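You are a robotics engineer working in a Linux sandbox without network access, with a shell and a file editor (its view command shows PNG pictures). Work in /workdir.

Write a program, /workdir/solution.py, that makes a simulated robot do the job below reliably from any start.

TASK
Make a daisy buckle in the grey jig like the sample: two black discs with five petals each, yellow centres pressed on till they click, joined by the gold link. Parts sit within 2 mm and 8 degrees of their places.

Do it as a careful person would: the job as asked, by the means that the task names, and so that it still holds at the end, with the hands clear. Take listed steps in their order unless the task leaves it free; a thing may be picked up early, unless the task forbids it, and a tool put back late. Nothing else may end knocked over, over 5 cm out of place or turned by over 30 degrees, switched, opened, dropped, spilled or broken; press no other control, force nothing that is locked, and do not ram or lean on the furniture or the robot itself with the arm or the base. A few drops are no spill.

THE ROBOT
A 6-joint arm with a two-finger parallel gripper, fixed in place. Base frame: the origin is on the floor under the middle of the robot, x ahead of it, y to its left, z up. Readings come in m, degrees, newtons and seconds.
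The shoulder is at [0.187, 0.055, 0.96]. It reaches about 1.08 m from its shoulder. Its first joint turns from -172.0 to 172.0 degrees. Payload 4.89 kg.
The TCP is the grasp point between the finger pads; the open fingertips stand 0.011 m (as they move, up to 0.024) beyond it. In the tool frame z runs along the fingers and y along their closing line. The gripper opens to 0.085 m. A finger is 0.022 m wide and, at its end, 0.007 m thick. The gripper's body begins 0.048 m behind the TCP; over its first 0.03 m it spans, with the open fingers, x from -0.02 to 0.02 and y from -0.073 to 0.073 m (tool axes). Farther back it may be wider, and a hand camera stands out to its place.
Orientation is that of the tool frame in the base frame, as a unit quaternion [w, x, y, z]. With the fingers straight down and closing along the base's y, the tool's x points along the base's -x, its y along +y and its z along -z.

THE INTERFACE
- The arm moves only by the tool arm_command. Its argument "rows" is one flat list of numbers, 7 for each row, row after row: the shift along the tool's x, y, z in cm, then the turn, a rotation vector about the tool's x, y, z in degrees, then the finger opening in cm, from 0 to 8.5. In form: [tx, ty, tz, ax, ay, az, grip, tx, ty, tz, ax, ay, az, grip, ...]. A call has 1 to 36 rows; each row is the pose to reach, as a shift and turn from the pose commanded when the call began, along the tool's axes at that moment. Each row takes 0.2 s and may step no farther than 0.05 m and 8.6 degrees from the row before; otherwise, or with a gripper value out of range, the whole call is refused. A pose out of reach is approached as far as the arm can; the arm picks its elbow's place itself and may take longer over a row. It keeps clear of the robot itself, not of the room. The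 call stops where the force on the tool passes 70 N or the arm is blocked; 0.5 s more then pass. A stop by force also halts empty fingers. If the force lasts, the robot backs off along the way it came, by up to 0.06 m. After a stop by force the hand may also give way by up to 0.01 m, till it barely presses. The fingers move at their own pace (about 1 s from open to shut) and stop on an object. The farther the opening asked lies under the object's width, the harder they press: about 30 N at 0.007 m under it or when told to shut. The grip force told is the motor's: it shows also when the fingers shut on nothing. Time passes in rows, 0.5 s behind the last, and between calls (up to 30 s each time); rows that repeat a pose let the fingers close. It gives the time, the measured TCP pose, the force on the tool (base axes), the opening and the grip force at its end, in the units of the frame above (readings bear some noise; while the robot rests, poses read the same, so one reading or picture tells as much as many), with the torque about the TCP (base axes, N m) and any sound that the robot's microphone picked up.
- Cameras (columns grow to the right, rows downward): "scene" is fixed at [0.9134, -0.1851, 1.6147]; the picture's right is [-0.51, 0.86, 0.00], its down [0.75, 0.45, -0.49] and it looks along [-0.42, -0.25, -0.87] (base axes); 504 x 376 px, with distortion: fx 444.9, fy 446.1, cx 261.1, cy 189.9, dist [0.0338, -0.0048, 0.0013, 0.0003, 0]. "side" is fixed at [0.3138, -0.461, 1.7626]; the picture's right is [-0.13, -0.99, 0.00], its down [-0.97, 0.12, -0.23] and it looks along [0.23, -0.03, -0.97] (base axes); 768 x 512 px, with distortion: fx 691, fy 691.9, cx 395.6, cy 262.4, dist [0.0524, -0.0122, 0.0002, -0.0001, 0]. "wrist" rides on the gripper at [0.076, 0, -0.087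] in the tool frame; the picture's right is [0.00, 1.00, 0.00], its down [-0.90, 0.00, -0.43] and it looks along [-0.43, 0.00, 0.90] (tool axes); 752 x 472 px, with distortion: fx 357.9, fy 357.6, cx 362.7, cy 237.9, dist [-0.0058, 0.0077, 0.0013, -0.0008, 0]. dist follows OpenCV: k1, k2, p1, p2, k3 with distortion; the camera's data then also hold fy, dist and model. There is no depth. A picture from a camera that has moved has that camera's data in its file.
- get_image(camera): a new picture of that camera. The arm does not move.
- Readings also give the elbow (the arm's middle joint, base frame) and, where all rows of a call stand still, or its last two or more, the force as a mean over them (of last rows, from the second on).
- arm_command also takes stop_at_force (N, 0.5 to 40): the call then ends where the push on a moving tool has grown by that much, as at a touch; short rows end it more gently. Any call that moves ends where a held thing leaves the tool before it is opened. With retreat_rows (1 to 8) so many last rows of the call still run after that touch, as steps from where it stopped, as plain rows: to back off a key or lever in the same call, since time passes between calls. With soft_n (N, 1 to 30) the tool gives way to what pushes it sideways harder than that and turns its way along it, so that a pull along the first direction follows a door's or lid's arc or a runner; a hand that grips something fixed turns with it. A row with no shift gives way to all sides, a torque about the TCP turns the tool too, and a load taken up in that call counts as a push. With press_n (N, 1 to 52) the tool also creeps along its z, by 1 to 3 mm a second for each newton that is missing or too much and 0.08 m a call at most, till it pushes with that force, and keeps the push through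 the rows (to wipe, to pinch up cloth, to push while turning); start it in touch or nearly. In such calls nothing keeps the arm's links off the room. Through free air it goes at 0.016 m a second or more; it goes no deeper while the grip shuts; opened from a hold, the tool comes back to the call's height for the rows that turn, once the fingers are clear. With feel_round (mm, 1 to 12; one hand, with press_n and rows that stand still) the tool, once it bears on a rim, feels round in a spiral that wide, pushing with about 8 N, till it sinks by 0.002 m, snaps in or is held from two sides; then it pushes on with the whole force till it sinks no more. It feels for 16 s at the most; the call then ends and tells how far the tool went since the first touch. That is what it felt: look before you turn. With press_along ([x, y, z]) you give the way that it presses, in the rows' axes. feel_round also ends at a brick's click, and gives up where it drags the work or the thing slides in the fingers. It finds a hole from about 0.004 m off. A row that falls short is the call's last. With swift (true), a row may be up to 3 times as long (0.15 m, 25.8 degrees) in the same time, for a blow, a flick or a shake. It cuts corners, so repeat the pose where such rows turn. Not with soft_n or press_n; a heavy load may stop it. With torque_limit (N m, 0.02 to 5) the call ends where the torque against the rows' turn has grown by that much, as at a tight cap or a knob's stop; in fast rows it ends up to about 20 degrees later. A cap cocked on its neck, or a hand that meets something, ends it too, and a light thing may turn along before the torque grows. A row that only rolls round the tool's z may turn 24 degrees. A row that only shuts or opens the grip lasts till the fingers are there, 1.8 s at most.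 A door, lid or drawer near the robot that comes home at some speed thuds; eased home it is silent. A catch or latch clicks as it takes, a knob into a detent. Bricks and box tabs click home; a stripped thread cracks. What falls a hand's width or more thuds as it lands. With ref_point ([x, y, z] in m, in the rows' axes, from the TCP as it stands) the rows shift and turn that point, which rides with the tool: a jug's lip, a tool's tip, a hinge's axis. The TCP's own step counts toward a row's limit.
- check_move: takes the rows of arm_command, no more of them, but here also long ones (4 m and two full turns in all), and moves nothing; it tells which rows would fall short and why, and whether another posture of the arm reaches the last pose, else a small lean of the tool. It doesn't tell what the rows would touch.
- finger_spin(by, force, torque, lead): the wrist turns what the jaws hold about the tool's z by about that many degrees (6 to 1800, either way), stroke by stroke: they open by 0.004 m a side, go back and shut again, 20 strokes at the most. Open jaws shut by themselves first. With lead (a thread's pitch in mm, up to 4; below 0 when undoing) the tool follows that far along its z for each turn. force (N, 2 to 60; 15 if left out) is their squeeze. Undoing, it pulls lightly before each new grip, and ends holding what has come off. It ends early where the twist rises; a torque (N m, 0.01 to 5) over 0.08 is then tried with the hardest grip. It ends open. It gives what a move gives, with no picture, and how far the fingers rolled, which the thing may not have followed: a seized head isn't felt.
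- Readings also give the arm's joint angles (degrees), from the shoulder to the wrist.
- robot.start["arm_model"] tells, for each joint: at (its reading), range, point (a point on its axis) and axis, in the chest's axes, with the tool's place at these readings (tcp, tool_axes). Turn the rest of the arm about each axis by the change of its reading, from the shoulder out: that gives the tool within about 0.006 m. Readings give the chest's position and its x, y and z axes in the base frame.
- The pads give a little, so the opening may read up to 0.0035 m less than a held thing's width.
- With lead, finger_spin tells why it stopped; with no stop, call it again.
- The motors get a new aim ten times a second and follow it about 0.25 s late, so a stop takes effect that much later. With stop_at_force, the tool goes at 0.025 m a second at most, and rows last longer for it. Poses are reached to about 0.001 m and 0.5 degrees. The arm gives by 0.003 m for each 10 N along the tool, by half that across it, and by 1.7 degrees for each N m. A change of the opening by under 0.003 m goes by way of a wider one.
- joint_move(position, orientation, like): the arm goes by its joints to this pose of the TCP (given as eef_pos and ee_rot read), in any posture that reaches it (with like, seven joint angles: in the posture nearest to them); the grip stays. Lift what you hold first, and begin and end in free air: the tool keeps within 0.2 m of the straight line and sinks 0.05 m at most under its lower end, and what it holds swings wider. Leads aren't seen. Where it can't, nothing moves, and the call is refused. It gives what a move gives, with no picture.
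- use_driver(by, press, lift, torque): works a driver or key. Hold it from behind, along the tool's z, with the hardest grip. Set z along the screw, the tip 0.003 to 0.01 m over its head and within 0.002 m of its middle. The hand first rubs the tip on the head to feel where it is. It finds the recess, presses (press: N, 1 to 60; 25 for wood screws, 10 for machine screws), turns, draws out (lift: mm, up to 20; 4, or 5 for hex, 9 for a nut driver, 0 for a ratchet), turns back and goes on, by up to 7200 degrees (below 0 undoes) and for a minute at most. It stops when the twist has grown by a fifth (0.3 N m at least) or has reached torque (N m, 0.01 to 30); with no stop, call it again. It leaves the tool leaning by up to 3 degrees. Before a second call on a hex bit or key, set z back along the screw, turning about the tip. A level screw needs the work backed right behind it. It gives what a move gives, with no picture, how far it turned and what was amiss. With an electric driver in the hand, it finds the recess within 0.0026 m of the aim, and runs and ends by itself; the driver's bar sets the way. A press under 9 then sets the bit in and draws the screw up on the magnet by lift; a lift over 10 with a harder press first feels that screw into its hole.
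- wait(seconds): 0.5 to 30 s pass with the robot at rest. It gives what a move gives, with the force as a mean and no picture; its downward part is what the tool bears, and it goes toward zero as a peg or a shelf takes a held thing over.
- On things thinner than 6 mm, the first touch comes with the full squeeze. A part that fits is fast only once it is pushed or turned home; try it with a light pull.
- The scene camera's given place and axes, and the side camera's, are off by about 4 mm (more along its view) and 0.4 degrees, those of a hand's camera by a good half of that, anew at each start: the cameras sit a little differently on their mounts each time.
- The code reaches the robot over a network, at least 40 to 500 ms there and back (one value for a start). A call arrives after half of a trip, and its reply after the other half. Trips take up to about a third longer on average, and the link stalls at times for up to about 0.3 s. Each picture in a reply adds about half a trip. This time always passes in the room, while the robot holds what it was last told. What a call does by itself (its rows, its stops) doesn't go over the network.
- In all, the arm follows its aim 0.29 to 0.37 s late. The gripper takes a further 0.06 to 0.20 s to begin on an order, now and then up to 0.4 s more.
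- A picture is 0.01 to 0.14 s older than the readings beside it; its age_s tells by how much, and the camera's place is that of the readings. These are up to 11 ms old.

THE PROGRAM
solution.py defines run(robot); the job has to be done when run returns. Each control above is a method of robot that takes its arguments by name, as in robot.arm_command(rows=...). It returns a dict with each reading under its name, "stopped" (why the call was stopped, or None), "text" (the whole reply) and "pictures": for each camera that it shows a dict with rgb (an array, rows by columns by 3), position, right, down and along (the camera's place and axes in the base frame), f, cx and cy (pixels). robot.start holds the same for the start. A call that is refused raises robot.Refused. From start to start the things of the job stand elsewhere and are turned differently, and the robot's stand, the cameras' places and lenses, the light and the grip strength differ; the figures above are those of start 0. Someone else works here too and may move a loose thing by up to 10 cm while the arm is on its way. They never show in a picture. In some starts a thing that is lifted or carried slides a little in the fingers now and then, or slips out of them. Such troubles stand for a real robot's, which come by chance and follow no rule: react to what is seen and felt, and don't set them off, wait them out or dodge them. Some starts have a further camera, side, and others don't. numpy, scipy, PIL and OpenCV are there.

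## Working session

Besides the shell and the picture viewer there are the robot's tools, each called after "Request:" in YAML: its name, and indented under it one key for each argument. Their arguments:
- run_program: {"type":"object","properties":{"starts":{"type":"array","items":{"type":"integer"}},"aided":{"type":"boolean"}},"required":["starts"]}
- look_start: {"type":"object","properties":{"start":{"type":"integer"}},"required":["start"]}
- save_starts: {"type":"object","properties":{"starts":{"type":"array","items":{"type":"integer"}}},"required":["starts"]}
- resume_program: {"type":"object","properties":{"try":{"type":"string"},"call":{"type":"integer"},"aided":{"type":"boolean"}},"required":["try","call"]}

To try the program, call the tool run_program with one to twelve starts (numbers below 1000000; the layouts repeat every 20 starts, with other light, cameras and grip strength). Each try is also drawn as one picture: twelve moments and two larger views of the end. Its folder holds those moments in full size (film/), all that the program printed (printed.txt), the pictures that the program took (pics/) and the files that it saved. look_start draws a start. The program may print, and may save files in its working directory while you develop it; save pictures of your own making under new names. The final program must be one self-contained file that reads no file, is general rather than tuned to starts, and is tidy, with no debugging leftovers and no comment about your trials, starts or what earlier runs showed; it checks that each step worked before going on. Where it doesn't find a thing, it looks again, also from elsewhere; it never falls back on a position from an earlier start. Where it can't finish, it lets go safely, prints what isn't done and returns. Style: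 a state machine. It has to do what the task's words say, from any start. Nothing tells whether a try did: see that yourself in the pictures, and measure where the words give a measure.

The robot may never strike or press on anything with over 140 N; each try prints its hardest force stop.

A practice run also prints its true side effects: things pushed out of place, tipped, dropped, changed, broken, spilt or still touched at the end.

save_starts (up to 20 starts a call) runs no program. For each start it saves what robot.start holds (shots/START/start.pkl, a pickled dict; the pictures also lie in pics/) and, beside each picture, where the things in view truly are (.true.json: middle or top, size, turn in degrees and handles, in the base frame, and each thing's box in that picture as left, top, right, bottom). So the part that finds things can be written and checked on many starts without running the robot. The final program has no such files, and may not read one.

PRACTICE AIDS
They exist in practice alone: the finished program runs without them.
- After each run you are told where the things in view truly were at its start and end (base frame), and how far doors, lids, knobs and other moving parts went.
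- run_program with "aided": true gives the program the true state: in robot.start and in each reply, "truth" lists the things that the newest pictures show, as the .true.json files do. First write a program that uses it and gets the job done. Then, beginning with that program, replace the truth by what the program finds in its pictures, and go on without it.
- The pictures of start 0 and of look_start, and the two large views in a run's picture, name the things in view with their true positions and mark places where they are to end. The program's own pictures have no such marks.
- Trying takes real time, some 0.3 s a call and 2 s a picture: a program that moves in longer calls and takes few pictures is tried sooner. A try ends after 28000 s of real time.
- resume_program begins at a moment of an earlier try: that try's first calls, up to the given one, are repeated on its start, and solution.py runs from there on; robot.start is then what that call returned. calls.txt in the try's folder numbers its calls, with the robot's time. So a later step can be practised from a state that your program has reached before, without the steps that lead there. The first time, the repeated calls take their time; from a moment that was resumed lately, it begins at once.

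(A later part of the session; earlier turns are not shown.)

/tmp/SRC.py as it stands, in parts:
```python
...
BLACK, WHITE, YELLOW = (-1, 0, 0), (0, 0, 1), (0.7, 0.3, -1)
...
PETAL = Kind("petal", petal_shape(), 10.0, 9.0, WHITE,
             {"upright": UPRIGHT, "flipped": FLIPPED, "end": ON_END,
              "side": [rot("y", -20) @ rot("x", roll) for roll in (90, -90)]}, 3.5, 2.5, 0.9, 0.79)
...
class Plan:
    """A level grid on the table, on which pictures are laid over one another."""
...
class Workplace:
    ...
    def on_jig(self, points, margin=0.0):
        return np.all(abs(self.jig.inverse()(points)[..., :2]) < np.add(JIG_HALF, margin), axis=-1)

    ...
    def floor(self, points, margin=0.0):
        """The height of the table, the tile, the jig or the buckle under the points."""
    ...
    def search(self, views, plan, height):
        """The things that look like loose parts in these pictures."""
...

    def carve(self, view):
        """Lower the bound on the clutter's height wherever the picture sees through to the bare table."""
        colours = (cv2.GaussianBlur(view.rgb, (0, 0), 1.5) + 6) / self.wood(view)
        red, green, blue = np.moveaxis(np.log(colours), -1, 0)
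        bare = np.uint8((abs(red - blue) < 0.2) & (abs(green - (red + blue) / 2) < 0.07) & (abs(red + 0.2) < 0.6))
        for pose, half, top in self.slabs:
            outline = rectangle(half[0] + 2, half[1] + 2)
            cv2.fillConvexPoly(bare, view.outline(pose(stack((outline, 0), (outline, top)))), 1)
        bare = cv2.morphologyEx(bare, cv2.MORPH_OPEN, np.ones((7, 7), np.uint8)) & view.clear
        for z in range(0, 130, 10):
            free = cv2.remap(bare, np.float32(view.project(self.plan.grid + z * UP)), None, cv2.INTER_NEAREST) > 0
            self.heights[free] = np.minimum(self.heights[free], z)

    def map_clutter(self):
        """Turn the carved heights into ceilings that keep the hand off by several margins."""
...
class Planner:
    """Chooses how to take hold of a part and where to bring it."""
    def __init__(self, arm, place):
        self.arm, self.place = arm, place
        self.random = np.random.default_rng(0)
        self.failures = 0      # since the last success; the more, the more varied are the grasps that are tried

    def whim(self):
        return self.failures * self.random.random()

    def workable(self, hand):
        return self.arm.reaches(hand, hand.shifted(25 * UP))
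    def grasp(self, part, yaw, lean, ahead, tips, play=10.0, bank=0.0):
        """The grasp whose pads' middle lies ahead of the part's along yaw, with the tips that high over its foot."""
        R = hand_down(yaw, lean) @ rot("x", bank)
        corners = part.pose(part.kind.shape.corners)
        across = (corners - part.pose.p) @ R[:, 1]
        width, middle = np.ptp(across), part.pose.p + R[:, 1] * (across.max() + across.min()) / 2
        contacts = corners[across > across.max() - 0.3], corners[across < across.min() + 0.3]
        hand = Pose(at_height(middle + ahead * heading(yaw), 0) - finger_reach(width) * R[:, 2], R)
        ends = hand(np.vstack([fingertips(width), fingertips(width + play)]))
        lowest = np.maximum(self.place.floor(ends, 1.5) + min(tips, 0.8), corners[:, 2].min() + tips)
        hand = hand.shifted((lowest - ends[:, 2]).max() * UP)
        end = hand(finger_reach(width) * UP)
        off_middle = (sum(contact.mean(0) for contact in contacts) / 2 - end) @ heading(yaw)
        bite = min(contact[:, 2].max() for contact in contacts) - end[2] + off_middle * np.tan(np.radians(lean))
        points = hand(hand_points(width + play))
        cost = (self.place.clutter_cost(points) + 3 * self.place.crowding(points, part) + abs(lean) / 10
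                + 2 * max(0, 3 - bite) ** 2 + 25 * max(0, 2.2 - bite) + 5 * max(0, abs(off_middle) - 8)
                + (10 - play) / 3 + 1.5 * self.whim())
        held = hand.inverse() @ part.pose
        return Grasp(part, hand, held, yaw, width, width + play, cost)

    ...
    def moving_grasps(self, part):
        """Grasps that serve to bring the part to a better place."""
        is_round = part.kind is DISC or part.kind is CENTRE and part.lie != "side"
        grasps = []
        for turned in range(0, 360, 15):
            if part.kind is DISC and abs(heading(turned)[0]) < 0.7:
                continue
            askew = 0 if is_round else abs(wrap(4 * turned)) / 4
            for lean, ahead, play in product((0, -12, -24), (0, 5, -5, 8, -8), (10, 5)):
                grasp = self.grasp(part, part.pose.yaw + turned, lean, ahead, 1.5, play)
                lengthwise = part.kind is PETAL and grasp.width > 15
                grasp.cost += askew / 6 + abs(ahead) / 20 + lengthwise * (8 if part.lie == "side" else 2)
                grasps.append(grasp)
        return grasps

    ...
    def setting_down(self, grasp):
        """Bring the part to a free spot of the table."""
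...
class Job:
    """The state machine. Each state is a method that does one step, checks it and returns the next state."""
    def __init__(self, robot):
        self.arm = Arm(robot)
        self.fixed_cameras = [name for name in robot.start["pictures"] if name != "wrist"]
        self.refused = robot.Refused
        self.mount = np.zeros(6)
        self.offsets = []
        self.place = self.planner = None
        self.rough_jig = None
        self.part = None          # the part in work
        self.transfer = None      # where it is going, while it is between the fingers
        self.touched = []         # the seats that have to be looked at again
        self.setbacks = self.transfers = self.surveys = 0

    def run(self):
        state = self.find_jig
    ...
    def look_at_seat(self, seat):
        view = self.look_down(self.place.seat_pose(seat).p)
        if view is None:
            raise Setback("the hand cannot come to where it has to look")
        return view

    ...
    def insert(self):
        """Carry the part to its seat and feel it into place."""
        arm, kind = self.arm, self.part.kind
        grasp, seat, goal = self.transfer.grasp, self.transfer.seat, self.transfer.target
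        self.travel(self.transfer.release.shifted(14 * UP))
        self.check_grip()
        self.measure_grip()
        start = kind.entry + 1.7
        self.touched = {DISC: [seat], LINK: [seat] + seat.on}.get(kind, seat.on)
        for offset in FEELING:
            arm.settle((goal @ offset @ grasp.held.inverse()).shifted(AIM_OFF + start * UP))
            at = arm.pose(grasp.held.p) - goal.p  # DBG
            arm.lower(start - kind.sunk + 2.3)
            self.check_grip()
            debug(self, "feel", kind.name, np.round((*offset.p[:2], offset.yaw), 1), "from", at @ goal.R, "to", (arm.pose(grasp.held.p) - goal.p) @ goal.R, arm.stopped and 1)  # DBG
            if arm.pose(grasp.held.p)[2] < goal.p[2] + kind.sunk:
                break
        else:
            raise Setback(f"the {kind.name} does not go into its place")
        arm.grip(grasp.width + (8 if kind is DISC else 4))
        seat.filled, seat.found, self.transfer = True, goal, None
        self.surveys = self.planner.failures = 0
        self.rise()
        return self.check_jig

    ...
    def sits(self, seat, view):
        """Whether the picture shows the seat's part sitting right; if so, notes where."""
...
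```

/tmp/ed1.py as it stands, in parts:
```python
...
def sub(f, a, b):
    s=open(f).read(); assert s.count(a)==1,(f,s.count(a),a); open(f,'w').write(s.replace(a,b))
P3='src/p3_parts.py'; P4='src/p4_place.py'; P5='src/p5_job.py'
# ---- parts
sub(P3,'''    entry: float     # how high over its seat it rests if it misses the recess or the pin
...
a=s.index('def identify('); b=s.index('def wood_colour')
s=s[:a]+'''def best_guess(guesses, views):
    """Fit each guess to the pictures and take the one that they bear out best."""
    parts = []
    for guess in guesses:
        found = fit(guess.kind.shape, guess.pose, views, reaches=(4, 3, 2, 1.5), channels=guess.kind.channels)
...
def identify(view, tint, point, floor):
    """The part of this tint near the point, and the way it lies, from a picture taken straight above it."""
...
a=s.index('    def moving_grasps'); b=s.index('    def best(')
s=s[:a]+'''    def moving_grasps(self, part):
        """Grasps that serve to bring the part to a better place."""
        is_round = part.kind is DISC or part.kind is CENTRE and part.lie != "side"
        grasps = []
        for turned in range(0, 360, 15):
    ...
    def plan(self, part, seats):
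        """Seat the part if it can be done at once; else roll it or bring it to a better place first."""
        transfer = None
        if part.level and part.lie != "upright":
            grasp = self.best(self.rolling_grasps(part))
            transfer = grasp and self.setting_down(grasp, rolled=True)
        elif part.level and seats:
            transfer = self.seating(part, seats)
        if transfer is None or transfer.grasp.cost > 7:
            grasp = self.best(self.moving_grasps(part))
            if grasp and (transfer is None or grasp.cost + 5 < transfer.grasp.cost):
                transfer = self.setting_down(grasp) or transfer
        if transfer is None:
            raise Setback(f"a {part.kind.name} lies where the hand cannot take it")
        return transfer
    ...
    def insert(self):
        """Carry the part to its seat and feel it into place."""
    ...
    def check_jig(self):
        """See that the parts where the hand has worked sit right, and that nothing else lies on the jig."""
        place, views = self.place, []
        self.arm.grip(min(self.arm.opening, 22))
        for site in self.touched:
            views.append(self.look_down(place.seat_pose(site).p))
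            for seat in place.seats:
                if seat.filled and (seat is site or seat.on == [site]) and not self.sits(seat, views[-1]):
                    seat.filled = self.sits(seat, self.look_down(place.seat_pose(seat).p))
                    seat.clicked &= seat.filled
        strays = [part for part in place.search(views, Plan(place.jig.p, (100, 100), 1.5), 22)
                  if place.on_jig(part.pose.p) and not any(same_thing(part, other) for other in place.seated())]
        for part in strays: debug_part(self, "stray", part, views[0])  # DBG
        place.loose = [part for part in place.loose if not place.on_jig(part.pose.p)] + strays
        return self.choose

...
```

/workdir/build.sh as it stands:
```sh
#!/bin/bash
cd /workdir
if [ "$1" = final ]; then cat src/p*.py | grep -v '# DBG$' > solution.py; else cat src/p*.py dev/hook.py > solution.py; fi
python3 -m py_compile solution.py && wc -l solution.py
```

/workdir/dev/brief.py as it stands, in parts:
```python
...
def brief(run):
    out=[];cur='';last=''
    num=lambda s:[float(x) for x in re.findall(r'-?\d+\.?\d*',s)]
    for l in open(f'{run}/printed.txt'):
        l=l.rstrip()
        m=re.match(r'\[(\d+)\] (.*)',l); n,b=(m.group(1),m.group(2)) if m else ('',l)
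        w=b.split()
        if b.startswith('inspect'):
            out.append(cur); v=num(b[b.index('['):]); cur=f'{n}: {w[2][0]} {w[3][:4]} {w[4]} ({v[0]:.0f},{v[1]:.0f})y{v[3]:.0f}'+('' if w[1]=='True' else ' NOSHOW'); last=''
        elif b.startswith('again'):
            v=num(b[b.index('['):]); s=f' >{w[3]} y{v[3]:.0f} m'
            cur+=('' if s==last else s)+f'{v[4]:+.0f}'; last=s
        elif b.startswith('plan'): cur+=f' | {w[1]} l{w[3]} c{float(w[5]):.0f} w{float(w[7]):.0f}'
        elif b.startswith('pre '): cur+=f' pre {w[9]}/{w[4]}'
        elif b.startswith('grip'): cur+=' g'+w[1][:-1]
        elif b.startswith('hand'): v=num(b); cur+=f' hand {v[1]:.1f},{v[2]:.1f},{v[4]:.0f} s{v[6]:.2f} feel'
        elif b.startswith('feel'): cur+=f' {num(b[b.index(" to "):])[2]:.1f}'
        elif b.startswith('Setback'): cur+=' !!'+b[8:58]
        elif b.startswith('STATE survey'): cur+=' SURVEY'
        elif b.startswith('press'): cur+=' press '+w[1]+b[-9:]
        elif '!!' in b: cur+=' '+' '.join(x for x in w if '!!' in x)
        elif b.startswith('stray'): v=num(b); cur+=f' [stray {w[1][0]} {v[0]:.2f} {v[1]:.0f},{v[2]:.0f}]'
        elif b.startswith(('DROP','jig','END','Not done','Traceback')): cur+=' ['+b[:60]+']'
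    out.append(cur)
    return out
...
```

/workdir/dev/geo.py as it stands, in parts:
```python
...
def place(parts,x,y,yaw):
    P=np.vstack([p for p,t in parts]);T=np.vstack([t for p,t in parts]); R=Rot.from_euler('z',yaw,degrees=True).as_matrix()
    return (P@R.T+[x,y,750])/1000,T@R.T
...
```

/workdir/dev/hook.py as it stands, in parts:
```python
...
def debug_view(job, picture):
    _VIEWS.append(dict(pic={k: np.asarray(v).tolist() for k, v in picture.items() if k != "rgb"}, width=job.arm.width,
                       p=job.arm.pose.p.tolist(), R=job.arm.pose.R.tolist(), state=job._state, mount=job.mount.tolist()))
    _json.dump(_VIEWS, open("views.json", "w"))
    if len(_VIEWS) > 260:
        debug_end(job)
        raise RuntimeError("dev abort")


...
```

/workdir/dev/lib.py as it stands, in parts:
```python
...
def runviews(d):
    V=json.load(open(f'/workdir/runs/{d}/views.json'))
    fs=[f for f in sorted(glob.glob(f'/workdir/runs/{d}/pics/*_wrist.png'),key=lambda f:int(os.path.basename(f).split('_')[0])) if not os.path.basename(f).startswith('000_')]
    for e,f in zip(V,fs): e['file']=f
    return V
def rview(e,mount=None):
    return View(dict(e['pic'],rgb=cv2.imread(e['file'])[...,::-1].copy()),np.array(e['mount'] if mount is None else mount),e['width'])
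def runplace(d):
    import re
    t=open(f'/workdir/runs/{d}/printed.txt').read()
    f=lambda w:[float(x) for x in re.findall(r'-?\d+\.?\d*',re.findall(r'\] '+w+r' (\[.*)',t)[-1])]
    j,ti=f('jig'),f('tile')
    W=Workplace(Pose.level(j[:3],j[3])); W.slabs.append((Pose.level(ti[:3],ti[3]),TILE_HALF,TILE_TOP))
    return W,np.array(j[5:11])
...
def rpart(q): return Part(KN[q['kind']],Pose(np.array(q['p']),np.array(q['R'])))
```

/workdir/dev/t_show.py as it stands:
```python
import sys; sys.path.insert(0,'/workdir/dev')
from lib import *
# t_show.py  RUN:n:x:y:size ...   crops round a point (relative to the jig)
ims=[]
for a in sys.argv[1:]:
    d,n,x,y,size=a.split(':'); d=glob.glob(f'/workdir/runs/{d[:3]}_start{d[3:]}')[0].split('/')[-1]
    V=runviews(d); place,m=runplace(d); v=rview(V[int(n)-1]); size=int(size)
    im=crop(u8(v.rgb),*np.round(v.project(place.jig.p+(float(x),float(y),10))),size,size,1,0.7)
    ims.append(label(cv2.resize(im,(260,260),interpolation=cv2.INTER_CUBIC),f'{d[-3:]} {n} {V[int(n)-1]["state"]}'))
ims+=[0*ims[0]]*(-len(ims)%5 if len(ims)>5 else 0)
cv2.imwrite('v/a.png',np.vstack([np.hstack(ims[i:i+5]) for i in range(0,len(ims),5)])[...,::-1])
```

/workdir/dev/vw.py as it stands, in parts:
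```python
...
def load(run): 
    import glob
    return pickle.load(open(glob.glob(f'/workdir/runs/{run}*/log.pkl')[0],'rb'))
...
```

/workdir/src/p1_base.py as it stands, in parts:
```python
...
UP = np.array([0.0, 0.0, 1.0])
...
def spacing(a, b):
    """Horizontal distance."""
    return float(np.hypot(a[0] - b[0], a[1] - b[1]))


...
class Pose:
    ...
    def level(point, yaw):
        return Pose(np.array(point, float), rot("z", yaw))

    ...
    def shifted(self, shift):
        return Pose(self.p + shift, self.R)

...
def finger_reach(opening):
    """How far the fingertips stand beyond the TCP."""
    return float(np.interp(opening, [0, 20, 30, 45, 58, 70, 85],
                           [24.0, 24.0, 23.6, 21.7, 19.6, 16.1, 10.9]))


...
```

```bash
cd /workdir && for s in 160 188; do python3 dev/brief.py 023_start$s | cut -c1-210; done
```

```text
== 023_start160 43
14: d upri 0.96 (-101,-122)y-16 | seat l0 c0 w58 pre 0.92/0.21 g57.7 [DROP disc [-13.88  45.    29.8 ]] !! the disc is not between the fingers SURVEY [stray d 0.65 -11,45]
25: d upri 0.95 (-11,45)y-89 | down l0 c0 w58 pre 0.85/0.45 g57.8 !! a move was stopped: the held thing left the tool; SURVEY [stray d 0.66 -14,39]
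36: d upri 0.96 (-14,39)y-94 | down l0 c0 w58 pre 0.87/0.41 g58.1
40: p side 0.43 (-37,12)y-89 NOSHOW
61: p upri 0.95 (-87,316)y14 | seat l0 c0 w12 pre 0.60/0.34 g12.0 [DROP petal [  6.83 -52.46  39.92]] !! the petal is not between the fingers SURVEY
72: p upri 0.97 (-155,60)y-37 | seat l0 c0 w12 pre 0.59/0.19 g12.0 hand 0.6,0.0,0 s0.93 feel 1.9 2.3 1.0 2.4 -0.1
84: p upri 0.95 (-117,288)y139 | seat l0 c1 w12 pre 0.61/0.17 g11.9 [DROP petal [-19.99 -34.98  41.09]] !! the petal is not between the fingers SURVEY
95: p flip 0.97 (-154,-4)y-44 | down l0 c2 w18 pre 0.68/0.50 !! the hand came down on something SURVEY
106: p flip 0.93 (102,-133)y-44 | down l0 c7 w12 !! the hand came down on something SURVEY
116: p flip 0.96 (-154,-4)y-44 | down l0 c4 w18 pre 0.73/0.27 g18.5
118: p flip 0.96 (-103,56)y-14 | roll l-9 c1 w18 pre 0.73/0.18 g18.4
120: p side 0.87 (-103,59)y-43 >0.87 y-43 m+1+0 | roll l0 c1 w18 pre 0.71/0.38 g19.0
128: p flip 0.97 (68,-89)y-44 | roll l-9 c4 w18 pre 0.66/0.47 g18.4
130: p side 0.77 (66,-90)y-47 >0.77 y-47 m+0+1 | down l0 c1 w10 pre 0.83/0.24 g10.1
134: p side 0.89 (-104,56)y-138 >0.88 y41 m+1+0 | roll l0 c0 w18 pre 0.79/0.48 g19.1
146: p upri 0.93 (-130,165)y32 | seat l0 c0 w12 pre 0.55/0.26 g11.8 [DROP petal [-30.18 -58.86  39.7 ]] !! the petal is not between the fingers SURVEY
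157: p side 0.85 (-102,-45)y-83 >0.85 y-83 m+0+1 | roll l0 c1 w18 pre 0.84/0.30 g16.5 !! the petal is not between the fingers SURVEY
170: p side 0.84 (-102,-45)y-84 >0.84 y-84 m+0+1 | roll l0 c1 w18 pre 0.83/0.39 g19.0
183: c upri 0.98 (-7,112)y32 | seat l0 c0 w13 pre 0.91/0.25 g12.9 [DROP centre [ 12.73 -51.29  53.1 ]] !! the centre is not between the fingers SURVEY
194: c flip 0.77 (25,-97)y-105 | down l0 c1 w13 pre 0.77/0.47 g12.8
196: c flip 0.81 (-120,57)y-149 | roll l-9 c0 w13 pre 0.88/0.41 g12.6
198: c side 0.74 (-118,59)y-30 >0.73 y-31 m+0+0+1+0 | roll l0 c0 w13 pre 0.72/0.42 g12.6
209: l upri 0.78 (-158,-22)y128 | seat l0 c0 w13 pre 0.83/0.33 g12.8 [DROP link [18.13 -5.57 38.1 ]] !! the link is not between the fingers SURVEY [stray l 0.60 20,-4]
220: l upri 0.83 (19,-4)y133 | down l0 c8 w29 pre 0.90/0.51 g28.8 !! a move was stopped: the held thing left the tool; SURVEY [stray p 0.59 13,8] [stray l 0.58 21,-10]
231: p flip 0.50 (13,7)y69 | down l-24 c14 w16 pre 0.43/1.15 g0.0 !! the fingers did not get hold of the petal SURVEY [stray l 0.58 21,-10]
242: p flip 0.51 (13,7)y69 | down l-24 c15 w16 pre 0.40/0.90 g0.2 !! the fingers did not get hold of the petal SURVEY [stray l 0.61 21,-10]
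253: l upri 0.79 (21,-10)y129 | down l-24 c20 w19 pre 0.77/0.24 g13.1
257: p end 0.56 (0,3)y177 NOSHOW
258: l upri 0.76 (-119,39)y-122 | seat l14 c2 w13 pre 0.79/0.14 g12.8 hand 0.3,0.1,-1 s0.77 feel 0.4 [END setbacks 13 transfers 40 pictures 261] [Traceback (most recent call last):]
== 023_start188 41
18: d upri 0.96 (-116,-127)y-67 | seat l0 c0 w58 pre 0.82/0.70 g57.2 [DROP disc [ 10.11 -50.23  39.  ]] !! the disc is not between the fingers SURVEY [stray d 0.73 12,-51]
29: d upri 0.94 (12,-50)y88 | down l0 c1 w58 pre 0.84/0.66 g58.1
33: p side 0.49 (33,-80)y179 NOSHOW
46: p flip 0.96 (-153,283)y150 | down l0 c0 w12 pre 0.66/0.43 g12.1
48: p flip 0.96 (-135,71)y-29 | roll l-9 c0 w18 pre 0.78/0.27 g18.4
50: p side 0.83 (-136,75)y-27 >0.82 y-27 m+1+0 | roll l0 c0 w18 pre 0.83/0.41 g16.1 !! the petal is not between the fingers SURVEY
63: p upri 0.96 (-99,349)y142 | seat l0 c1 w12 pre 0.77/0.47 g12.1 [DROP petal [-9.57 56.62 45.98]] !! the petal is not between the fingers SURVEY
74: p flip 0.96 (-110,99)y-54 | down l0 c0 w12 pre 0.65/0.11 g12.0
76: p flip 0.96 (-136,-8)y6 | roll l-9 c1 w18 pre 0.78/0.22 g18.7
78: p side 0.81 (-128,-13)y91 >0.81 y91 m+0+1 | roll l0 c1 w18 pre 0.78/0.51 g18.5
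86: p upri 0.93 (-51,243)y3 | seat l0 c0 w12 pre 0.60/0.28 g11.9 hand -0.5,0.1,-0 s0.93 feel 2.1 1.9 2.3 2.0 2.0 2.0 2.2 2.0 1.9 2.7 2.4 1.3 1.8 2.5 2.3 2.6 2.5 2.1 2.2 2.0 2.6 !! the petal does not go into its
94: p side 0.85 (-136,75)y-28 >0.86 y-28 m+1+0 | roll l0 c0 w18 pre 0.70/0.83 g18.1
106: p upri 0.93 (-103,195)y10 | seat l0 c0 w12 pre 0.58/0.05 g11.9 [DROP petal [ -8.74 -47.3   36.5 ]] !! the petal is not between the fingers SURVEY [stray p 0.85 -2,-60]
117: p flip 0.87 (-1,-60)y-100 | down l-12 c1 w12 pre 0.56/0.36 g0.0 !! the fingers did not get hold of the petal SURVEY [stray p 0.82 -1,-60]
128: p flip 0.86 (-1,-59)y-108 | down l-12 c3 w12 pre 0.50/0.54 g0.0 !! the fingers did not get hold of the petal SURVEY [stray p 0.78 -2,-58]
139: p flip 0.83 (-2,-58)y-105 | down l-24 c4 w12 pre 0.50/1.09 g0.0 !! the fingers did not get hold of the petal SURVEY [stray p 0.76 -1,-57]
150: p flip 0.78 (-1,-56)y-90 | down l-12 c2 w12 pre 0.54/1.42 g0.1 !! the fingers did not get hold of the petal SURVEY [stray p 0.76 -2,-55]
161: p flip 0.83 (-2,-56)y-93 | down l-12 c6 w12 pre 0.50/1.10 g0.3 !! the fingers did not get hold of the petal SURVEY [stray p 0.72 -2,-57]
172: p flip 0.69 (-2,-56)y-91 | down l-12 c3 w12 pre 0.48/1.78 g0.0 !! the fingers did not get hold of the petal SURVEY [stray p 0.72 -2,-56]
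183: p flip 0.67 (-2,-56)y-92 | down l-12 c7 w12 pre 0.52/1.38 g0.0 !! the fingers did not get hold of the petal SURVEY [stray p 0.72 -2,-55]
194: p flip 0.68 (-2,-56)y-94 | down l-12 c2 w12 pre 0.65/1.44 g0.2 !! the fingers did not get hold of the petal SURVEY [stray p 0.73 -2,-55]
205: p flip 0.69 (-2,-56)y-95 | down l-24 c9 w18 pre 0.52/0.24 g0.0 !! the fingers did not get hold of the petal SURVEY [stray p 0.88 1,-61]
216: p flip 0.97 (1,-61)y-85 | down l0 c3 w12 pre 0.84/1.22 g11.9
228: p flip 0.97 (-136,55)y123 | roll l-9 c0 w18 pre 0.80/0.30 g18.6
230: p side 0.83 (-137,52)y-55 >0.82 y124 m+0+1 | roll l0 c0 w18 pre 0.72/0.92 g18.8
234: p upri 0.95 (-139,50)y135 | seat l0 c0 w12 pre 0.66/0.68 g11.9 [DROP petal [-21.24  45.04  41.41]] !! the petal is not between the fingers SURVEY [stray p 0.83 -21,56]
245: p upri 0.89 (-22,56)y-139 | down l0 c0 w12 pre 0.74/0.63 g12.0
257: c upri 0.97 (-28,195)y74 | seat l0 c0 w13 pre 0.90/0.40 g12.6 hand -1.0,0.2,0 s0.92 feel 1.6 press -0.30None True [END setbacks 15 transfers 39 pictures 261] [Traceback (most recent call last):]
```

```bash
cd /workdir && python3 dev/t_show.py 023188:117:0:-55:130 023188:118:0:-55:170 023188:139:0:-55:130 023188:140:0:-55:170 023188:216:0:-55:130 023170:157:0:-55:130 023170:159:0:-55:130 023170:160:0:-55:170 023160:231:13:0:130 023160:253:13:0:130; grep -A6 -E '^\[(115|116|117)\] ' runs/023_start188/printed.txt | cut -c1-170 | head -24
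```

```text
[116] stray petal upright 0.85 [ -1.61 -60.36  21.3 ] yaw -100 mark -1.0
[117] inspect True petal flipped 0.87 [ -1.31 -60.37  21.2 ] yaw -100 mark 0.0
[117] plan down lean -12 cost 1.35 w 11.68 21.68 yaw 80.19 to [ 497.37 -499.09  781.23] -69.81
[118] pre seen 1.00 d 0.36 shows True petal flipped 0.56 [ -0.97 -60.25  21.2 ] yaw -97 mark 0.0
[118] grip 0.00 want 11.68 err [ 0.17 -0.94  2.87] [ 1.  -0.8  4.6]
Setback: the fingers did not get hold of the petal
[118] STATE recover
[118] STATE survey
[0] tile [ 584.63 -340.22  750.  ] 91.55457164462848 0.8406144041592352
```

View /workdir/v/a.png

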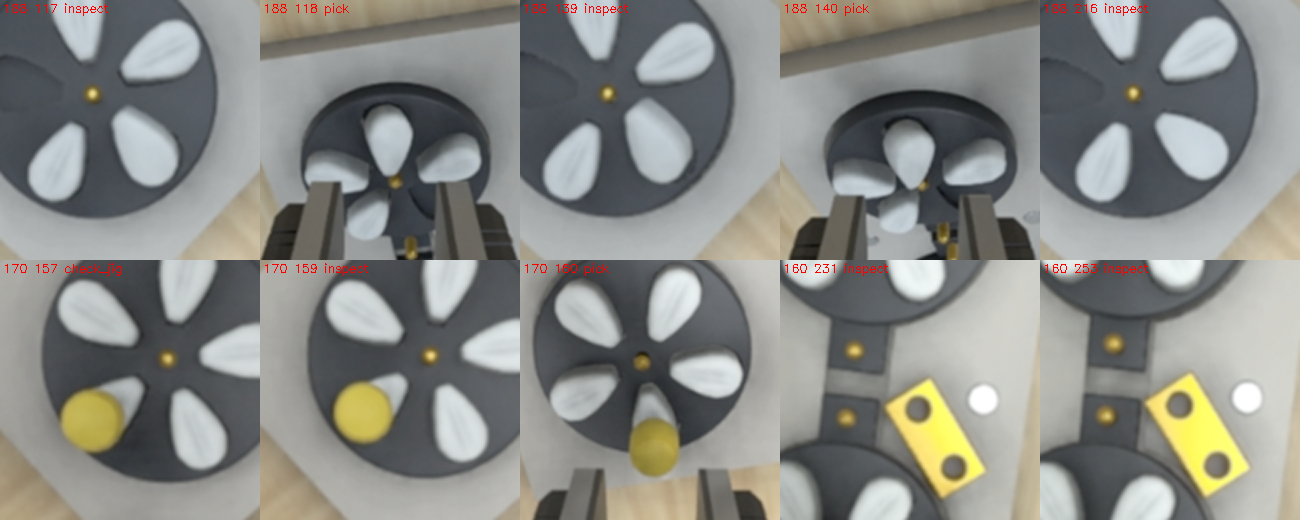

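```bash
cd /workdir && cp -r src src_old4 && python3 - <<'E'
exec(open('/tmp/ed1.py').read().split('# ---- parts')[0])
sub(P4,'''        self.failures = 0      # since the last success; the more, the more varied are the grasps that are tried
''','''        self.failures = 0      # since the last success; the more, the more varied are the grasps that are tried
        self.used = []         # the hand's poses with which parts were to be moved since then

    def succeeded(self):
        self.failures, self.used = 0, []
''')
sub(P4,'''        lowest = np.maximum(self.place.floor(ends, 1.5) + min(tips, 0.8), corners[:, 2].min() + tips)
        hand = hand.shifted((lowest - ends[:, 2]).max() * UP)
''','''        least = corners[:, 2].min() + tips - ends[:, 2].min()
        height = max(least, (self.place.floor(ends, 1.5) + min(tips, 0.8) - ends[:, 2]).max())
        hand = hand.shifted(height * UP)
''')
sub(P4,'''                + (10 - play) / 3 + 1.5 * self.whim())
''','''                + 0.6 * (height - least) + (10 - play) / 3 + 1.5 * self.whim())
''')
sub(P4,'''                grasp.cost += askew / 6 + abs(ahead) / 20 + lengthwise * (8 if part.lie == "side" else 2)
''','''                repeats = sum(spacing(hand.p, grasp.hand.p) < 10 and np.sum(hand.R * grasp.hand.R) > 2.7
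                              for hand in self.used)
                grasp.cost += askew / 6 + abs(ahead) / 20 + lengthwise * (8 if part.lie == "side" else 2) + 2 * repeats
''')
sub(P4,'''                transfer = self.setting_down(grasp) or transfer
''','''                self.used.append(grasp.hand)
                transfer = self.setting_down(grasp) or transfer
''')
sub(P5,'''        self.surveys = self.planner.failures = 0
''','''        self.surveys = 0
        self.planner.succeeded()
''')
sub(P5,'''                if seat.filled and (seat is site or seat.on == [site]) and not self.sits(seat, views[-1]):
                    laden = any(other.filled and seat in other.on for other in place.seats)
                    seat.filled = laden or self.sits(seat, self.look_at_seat(seat))
                    seat.clicked &= seat.filled
        near = place.search(views, Plan(place.jig.p, (100, 100), 1.5), 22)
        strays = [part for part in near if place.on_jig(part.pose.p)]
''','''                if seat.filled and (seat is site or seat.on == [site]) and not self.sits(seat, views[-1]):
                    seat.filled = place.is_laden(seat, views) or self.sits(seat, self.look_at_seat(seat))
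                    seat.clicked &= seat.filled
        strays = place.strays(views)
''')
sub(P4,'''    def carve(self, view):
''','''    def strays(self, views):
        """The loose parts on the jig."""
        return [part for part in self.search(views, Plan(self.jig.p, (100, 100), 1.5), 22) if self.on_jig(part.pose.p)]

    def is_laden(self, seat, views):
        """Whether other parts lie on the seat's part and hide it."""
        if seat.kind is PETAL:
            return any(part.kind.tint == YELLOW and part.score > 0.6
                       and spacing(part.pose.p, seat.found.p) < part.kind.radius + 3 for part in self.strays(views))
        return any(other.filled and seat in other.on for other in self.seats)

    def carve(self, view):
''')
E
cat >> dev/hook.py <<'E'


_LOG = open("log.txt", "w", buffering=1)
_print = print


def print(*a):
    _print(*a, file=_LOG)
    if str(a[0]).startswith(("END", "Not done")): _print(*a)
E
sed -i 's/if len(_VIEWS) > 260/if len(_VIEWS) > 330/' dev/hook.py
sed -i "s#open(f'{run}/printed.txt')#open(f'{run}/log.txt' if glob.glob(f'{run}/log.txt') else f'{run}/printed.txt')#" dev/brief.py
sed -i "s#t=open(f'/workdir/runs/{d}/printed.txt').read()#t=open((glob.glob(f'/workdir/runs/{d}/log.txt')+[f'/workdir/runs/{d}/printed.txt'])[0]).read()#" dev/lib.py
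cat > dev/t_c.py <<'E'
import sys; sys.path.insert(0,'/workdir/dev')
from lib import *
class Rb: Refused=KeyError
debug=lambda *a:None
def state(d,n):
    V=runviews(d); W,m=runplace(d)
    for e in V[:13]: W.carve(rview(e,m))
    for e in V[:n]:
        for s in e.get('seats',[]):
            if s['score']>0.6: W.seats[s['i']].filled=True; W.seats[s['i']].found=Pose.level(s['p'],s['yaw'])
    W.map_clutter()
    r=Rb(); r.start=pickle.load(open(f"/workdir/shots/{int(d.split('start')[-1])%20}/start.pkl",'rb')); r.start.setdefault('stopped',None); r.start.setdefault('pictures',{})
    return V,W,Planner(Job(r).arm,W)
if __name__=='__main__':
    V,W,PL=state('023_start188',117); q=rpart(V[116]['parts'][0]); q.lie='flipped'
    for i in range(5):
        g=PL.plan(q,[]).grasp; print('cost',round(g.cost,1),'yaw',round(g.yaw),'lean',round(np.degrees(np.arcsin(g.hand.R[2,0]))),'w',round(g.width),round(g.opening),'tips',g.hand(finger_reach(g.width)*UP)-W.jig.p); PL.failures+=1
    V,W,PL=state('023_start170',150)
    for n in (156,157,158):
        v=rview(V[n-1]); print(n,V[n-1]['state'],[W.is_laden(s,[v]) for s in W.seats[2:12]],[(p.kind.name,round(p.score,2),p.pose.p-W.jig.p) for p in W.strays([v])])
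    q=identify(rview(V[158]),YELLOW,W.jig.p+(0,-64,20),W.floor); print(q.lie,q.score,q.pose.p-W.jig.p)
    g=PL.plan(q,[]).grasp; print('cost',round(g.cost,1),'yaw',round(g.yaw),'lean',round(np.degrees(np.arcsin(g.hand.R[2,0]))),'w',round(g.width),round(g.opening),'tips',g.hand(finger_reach(g.width)*UP)-W.jig.p)
E
python3 dev/t_c.py; python3 dev/t_lies.py 022188
```

```text
cost 3.1 yaw 80 lean -12 w 12 22 tips [ -2.16 -65.29  22.91]
cost 5.4 yaw -85 lean 0 w 12 17 tips [ -1.34 -68.4   17.8 ]
cost 5.9 yaw -10 lean -12 w 18 28 tips [  3.59 -61.42  24.14]
cost 5.8 yaw 80 lean -12 w 12 22 tips [ -2.16 -65.29  22.91]
cost 8.0 yaw 170 lean -12 w 18 28 tips [ -9.22 -59.2   25.2 ]
156 check_jig [False, False, False, False, False, True, False, False, False, False] [('centre', 0.84, array([ -0.06, -69.27,  22.3 ]))]
157 check_jig [False, False, False, False, False, True, False, False, False, False] [('centre', 0.83, array([ -0.2, -63.7,  30.4]))]
158 check_jig [False, False, False, False, False, True, False, False, False, False] [('centre', 0.84, array([ -0.09, -64.66,  30.4 ]))]
upright 0.9383881633315448 [  0.01 -63.68  30.4 ]
cost 0.0 yaw 62 lean 0 w 13 23 tips [  0.01 -63.68  25.9 ]
('disc', 'upright') seat 0.0, seat 0.3
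('petal', 'upright') seat 0.0, seat 0.0
('petal', 'flipped') roll 0.7, roll 0.0
('petal', 'end') roll 0.0, roll 0.0
('petal', 'side') roll 0.7, roll 0.0, roll 0.7, roll 0.3
('centre', 'upright') seat 0.0, seat 0.0
('centre', 'flipped') roll 0.0, roll 0.0
('centre', 'side') roll 0.4, roll 0.4
('link', 'upright') seat 0.0, seat 0.0
('link', 'side') roll 0.0, roll 0.4
('link', 'end') roll 0.0, roll 0.0
```

```bash
cd /workdir && sed -i 's/+ 0.6 \* (height - least) + (10 - play) \/ 3/+ (height - least) + (10 - play) \/ 3/' src/p4_place.py && python3 dev/t_c.py | head -3 && ./build.sh && cp solution.py sol_024.py
```

```text
cost 4.3 yaw 80 lean -12 w 12 22 tips [ -2.16 -65.29  22.91]
cost 5.4 yaw -85 lean 0 w 12 17 tips [ -1.34 -68.4   17.8 ]
cost 7.5 yaw 95 lean 0 w 12 17 tips [ -1.34 -68.4   17.8 ]
1729 solution.py
```

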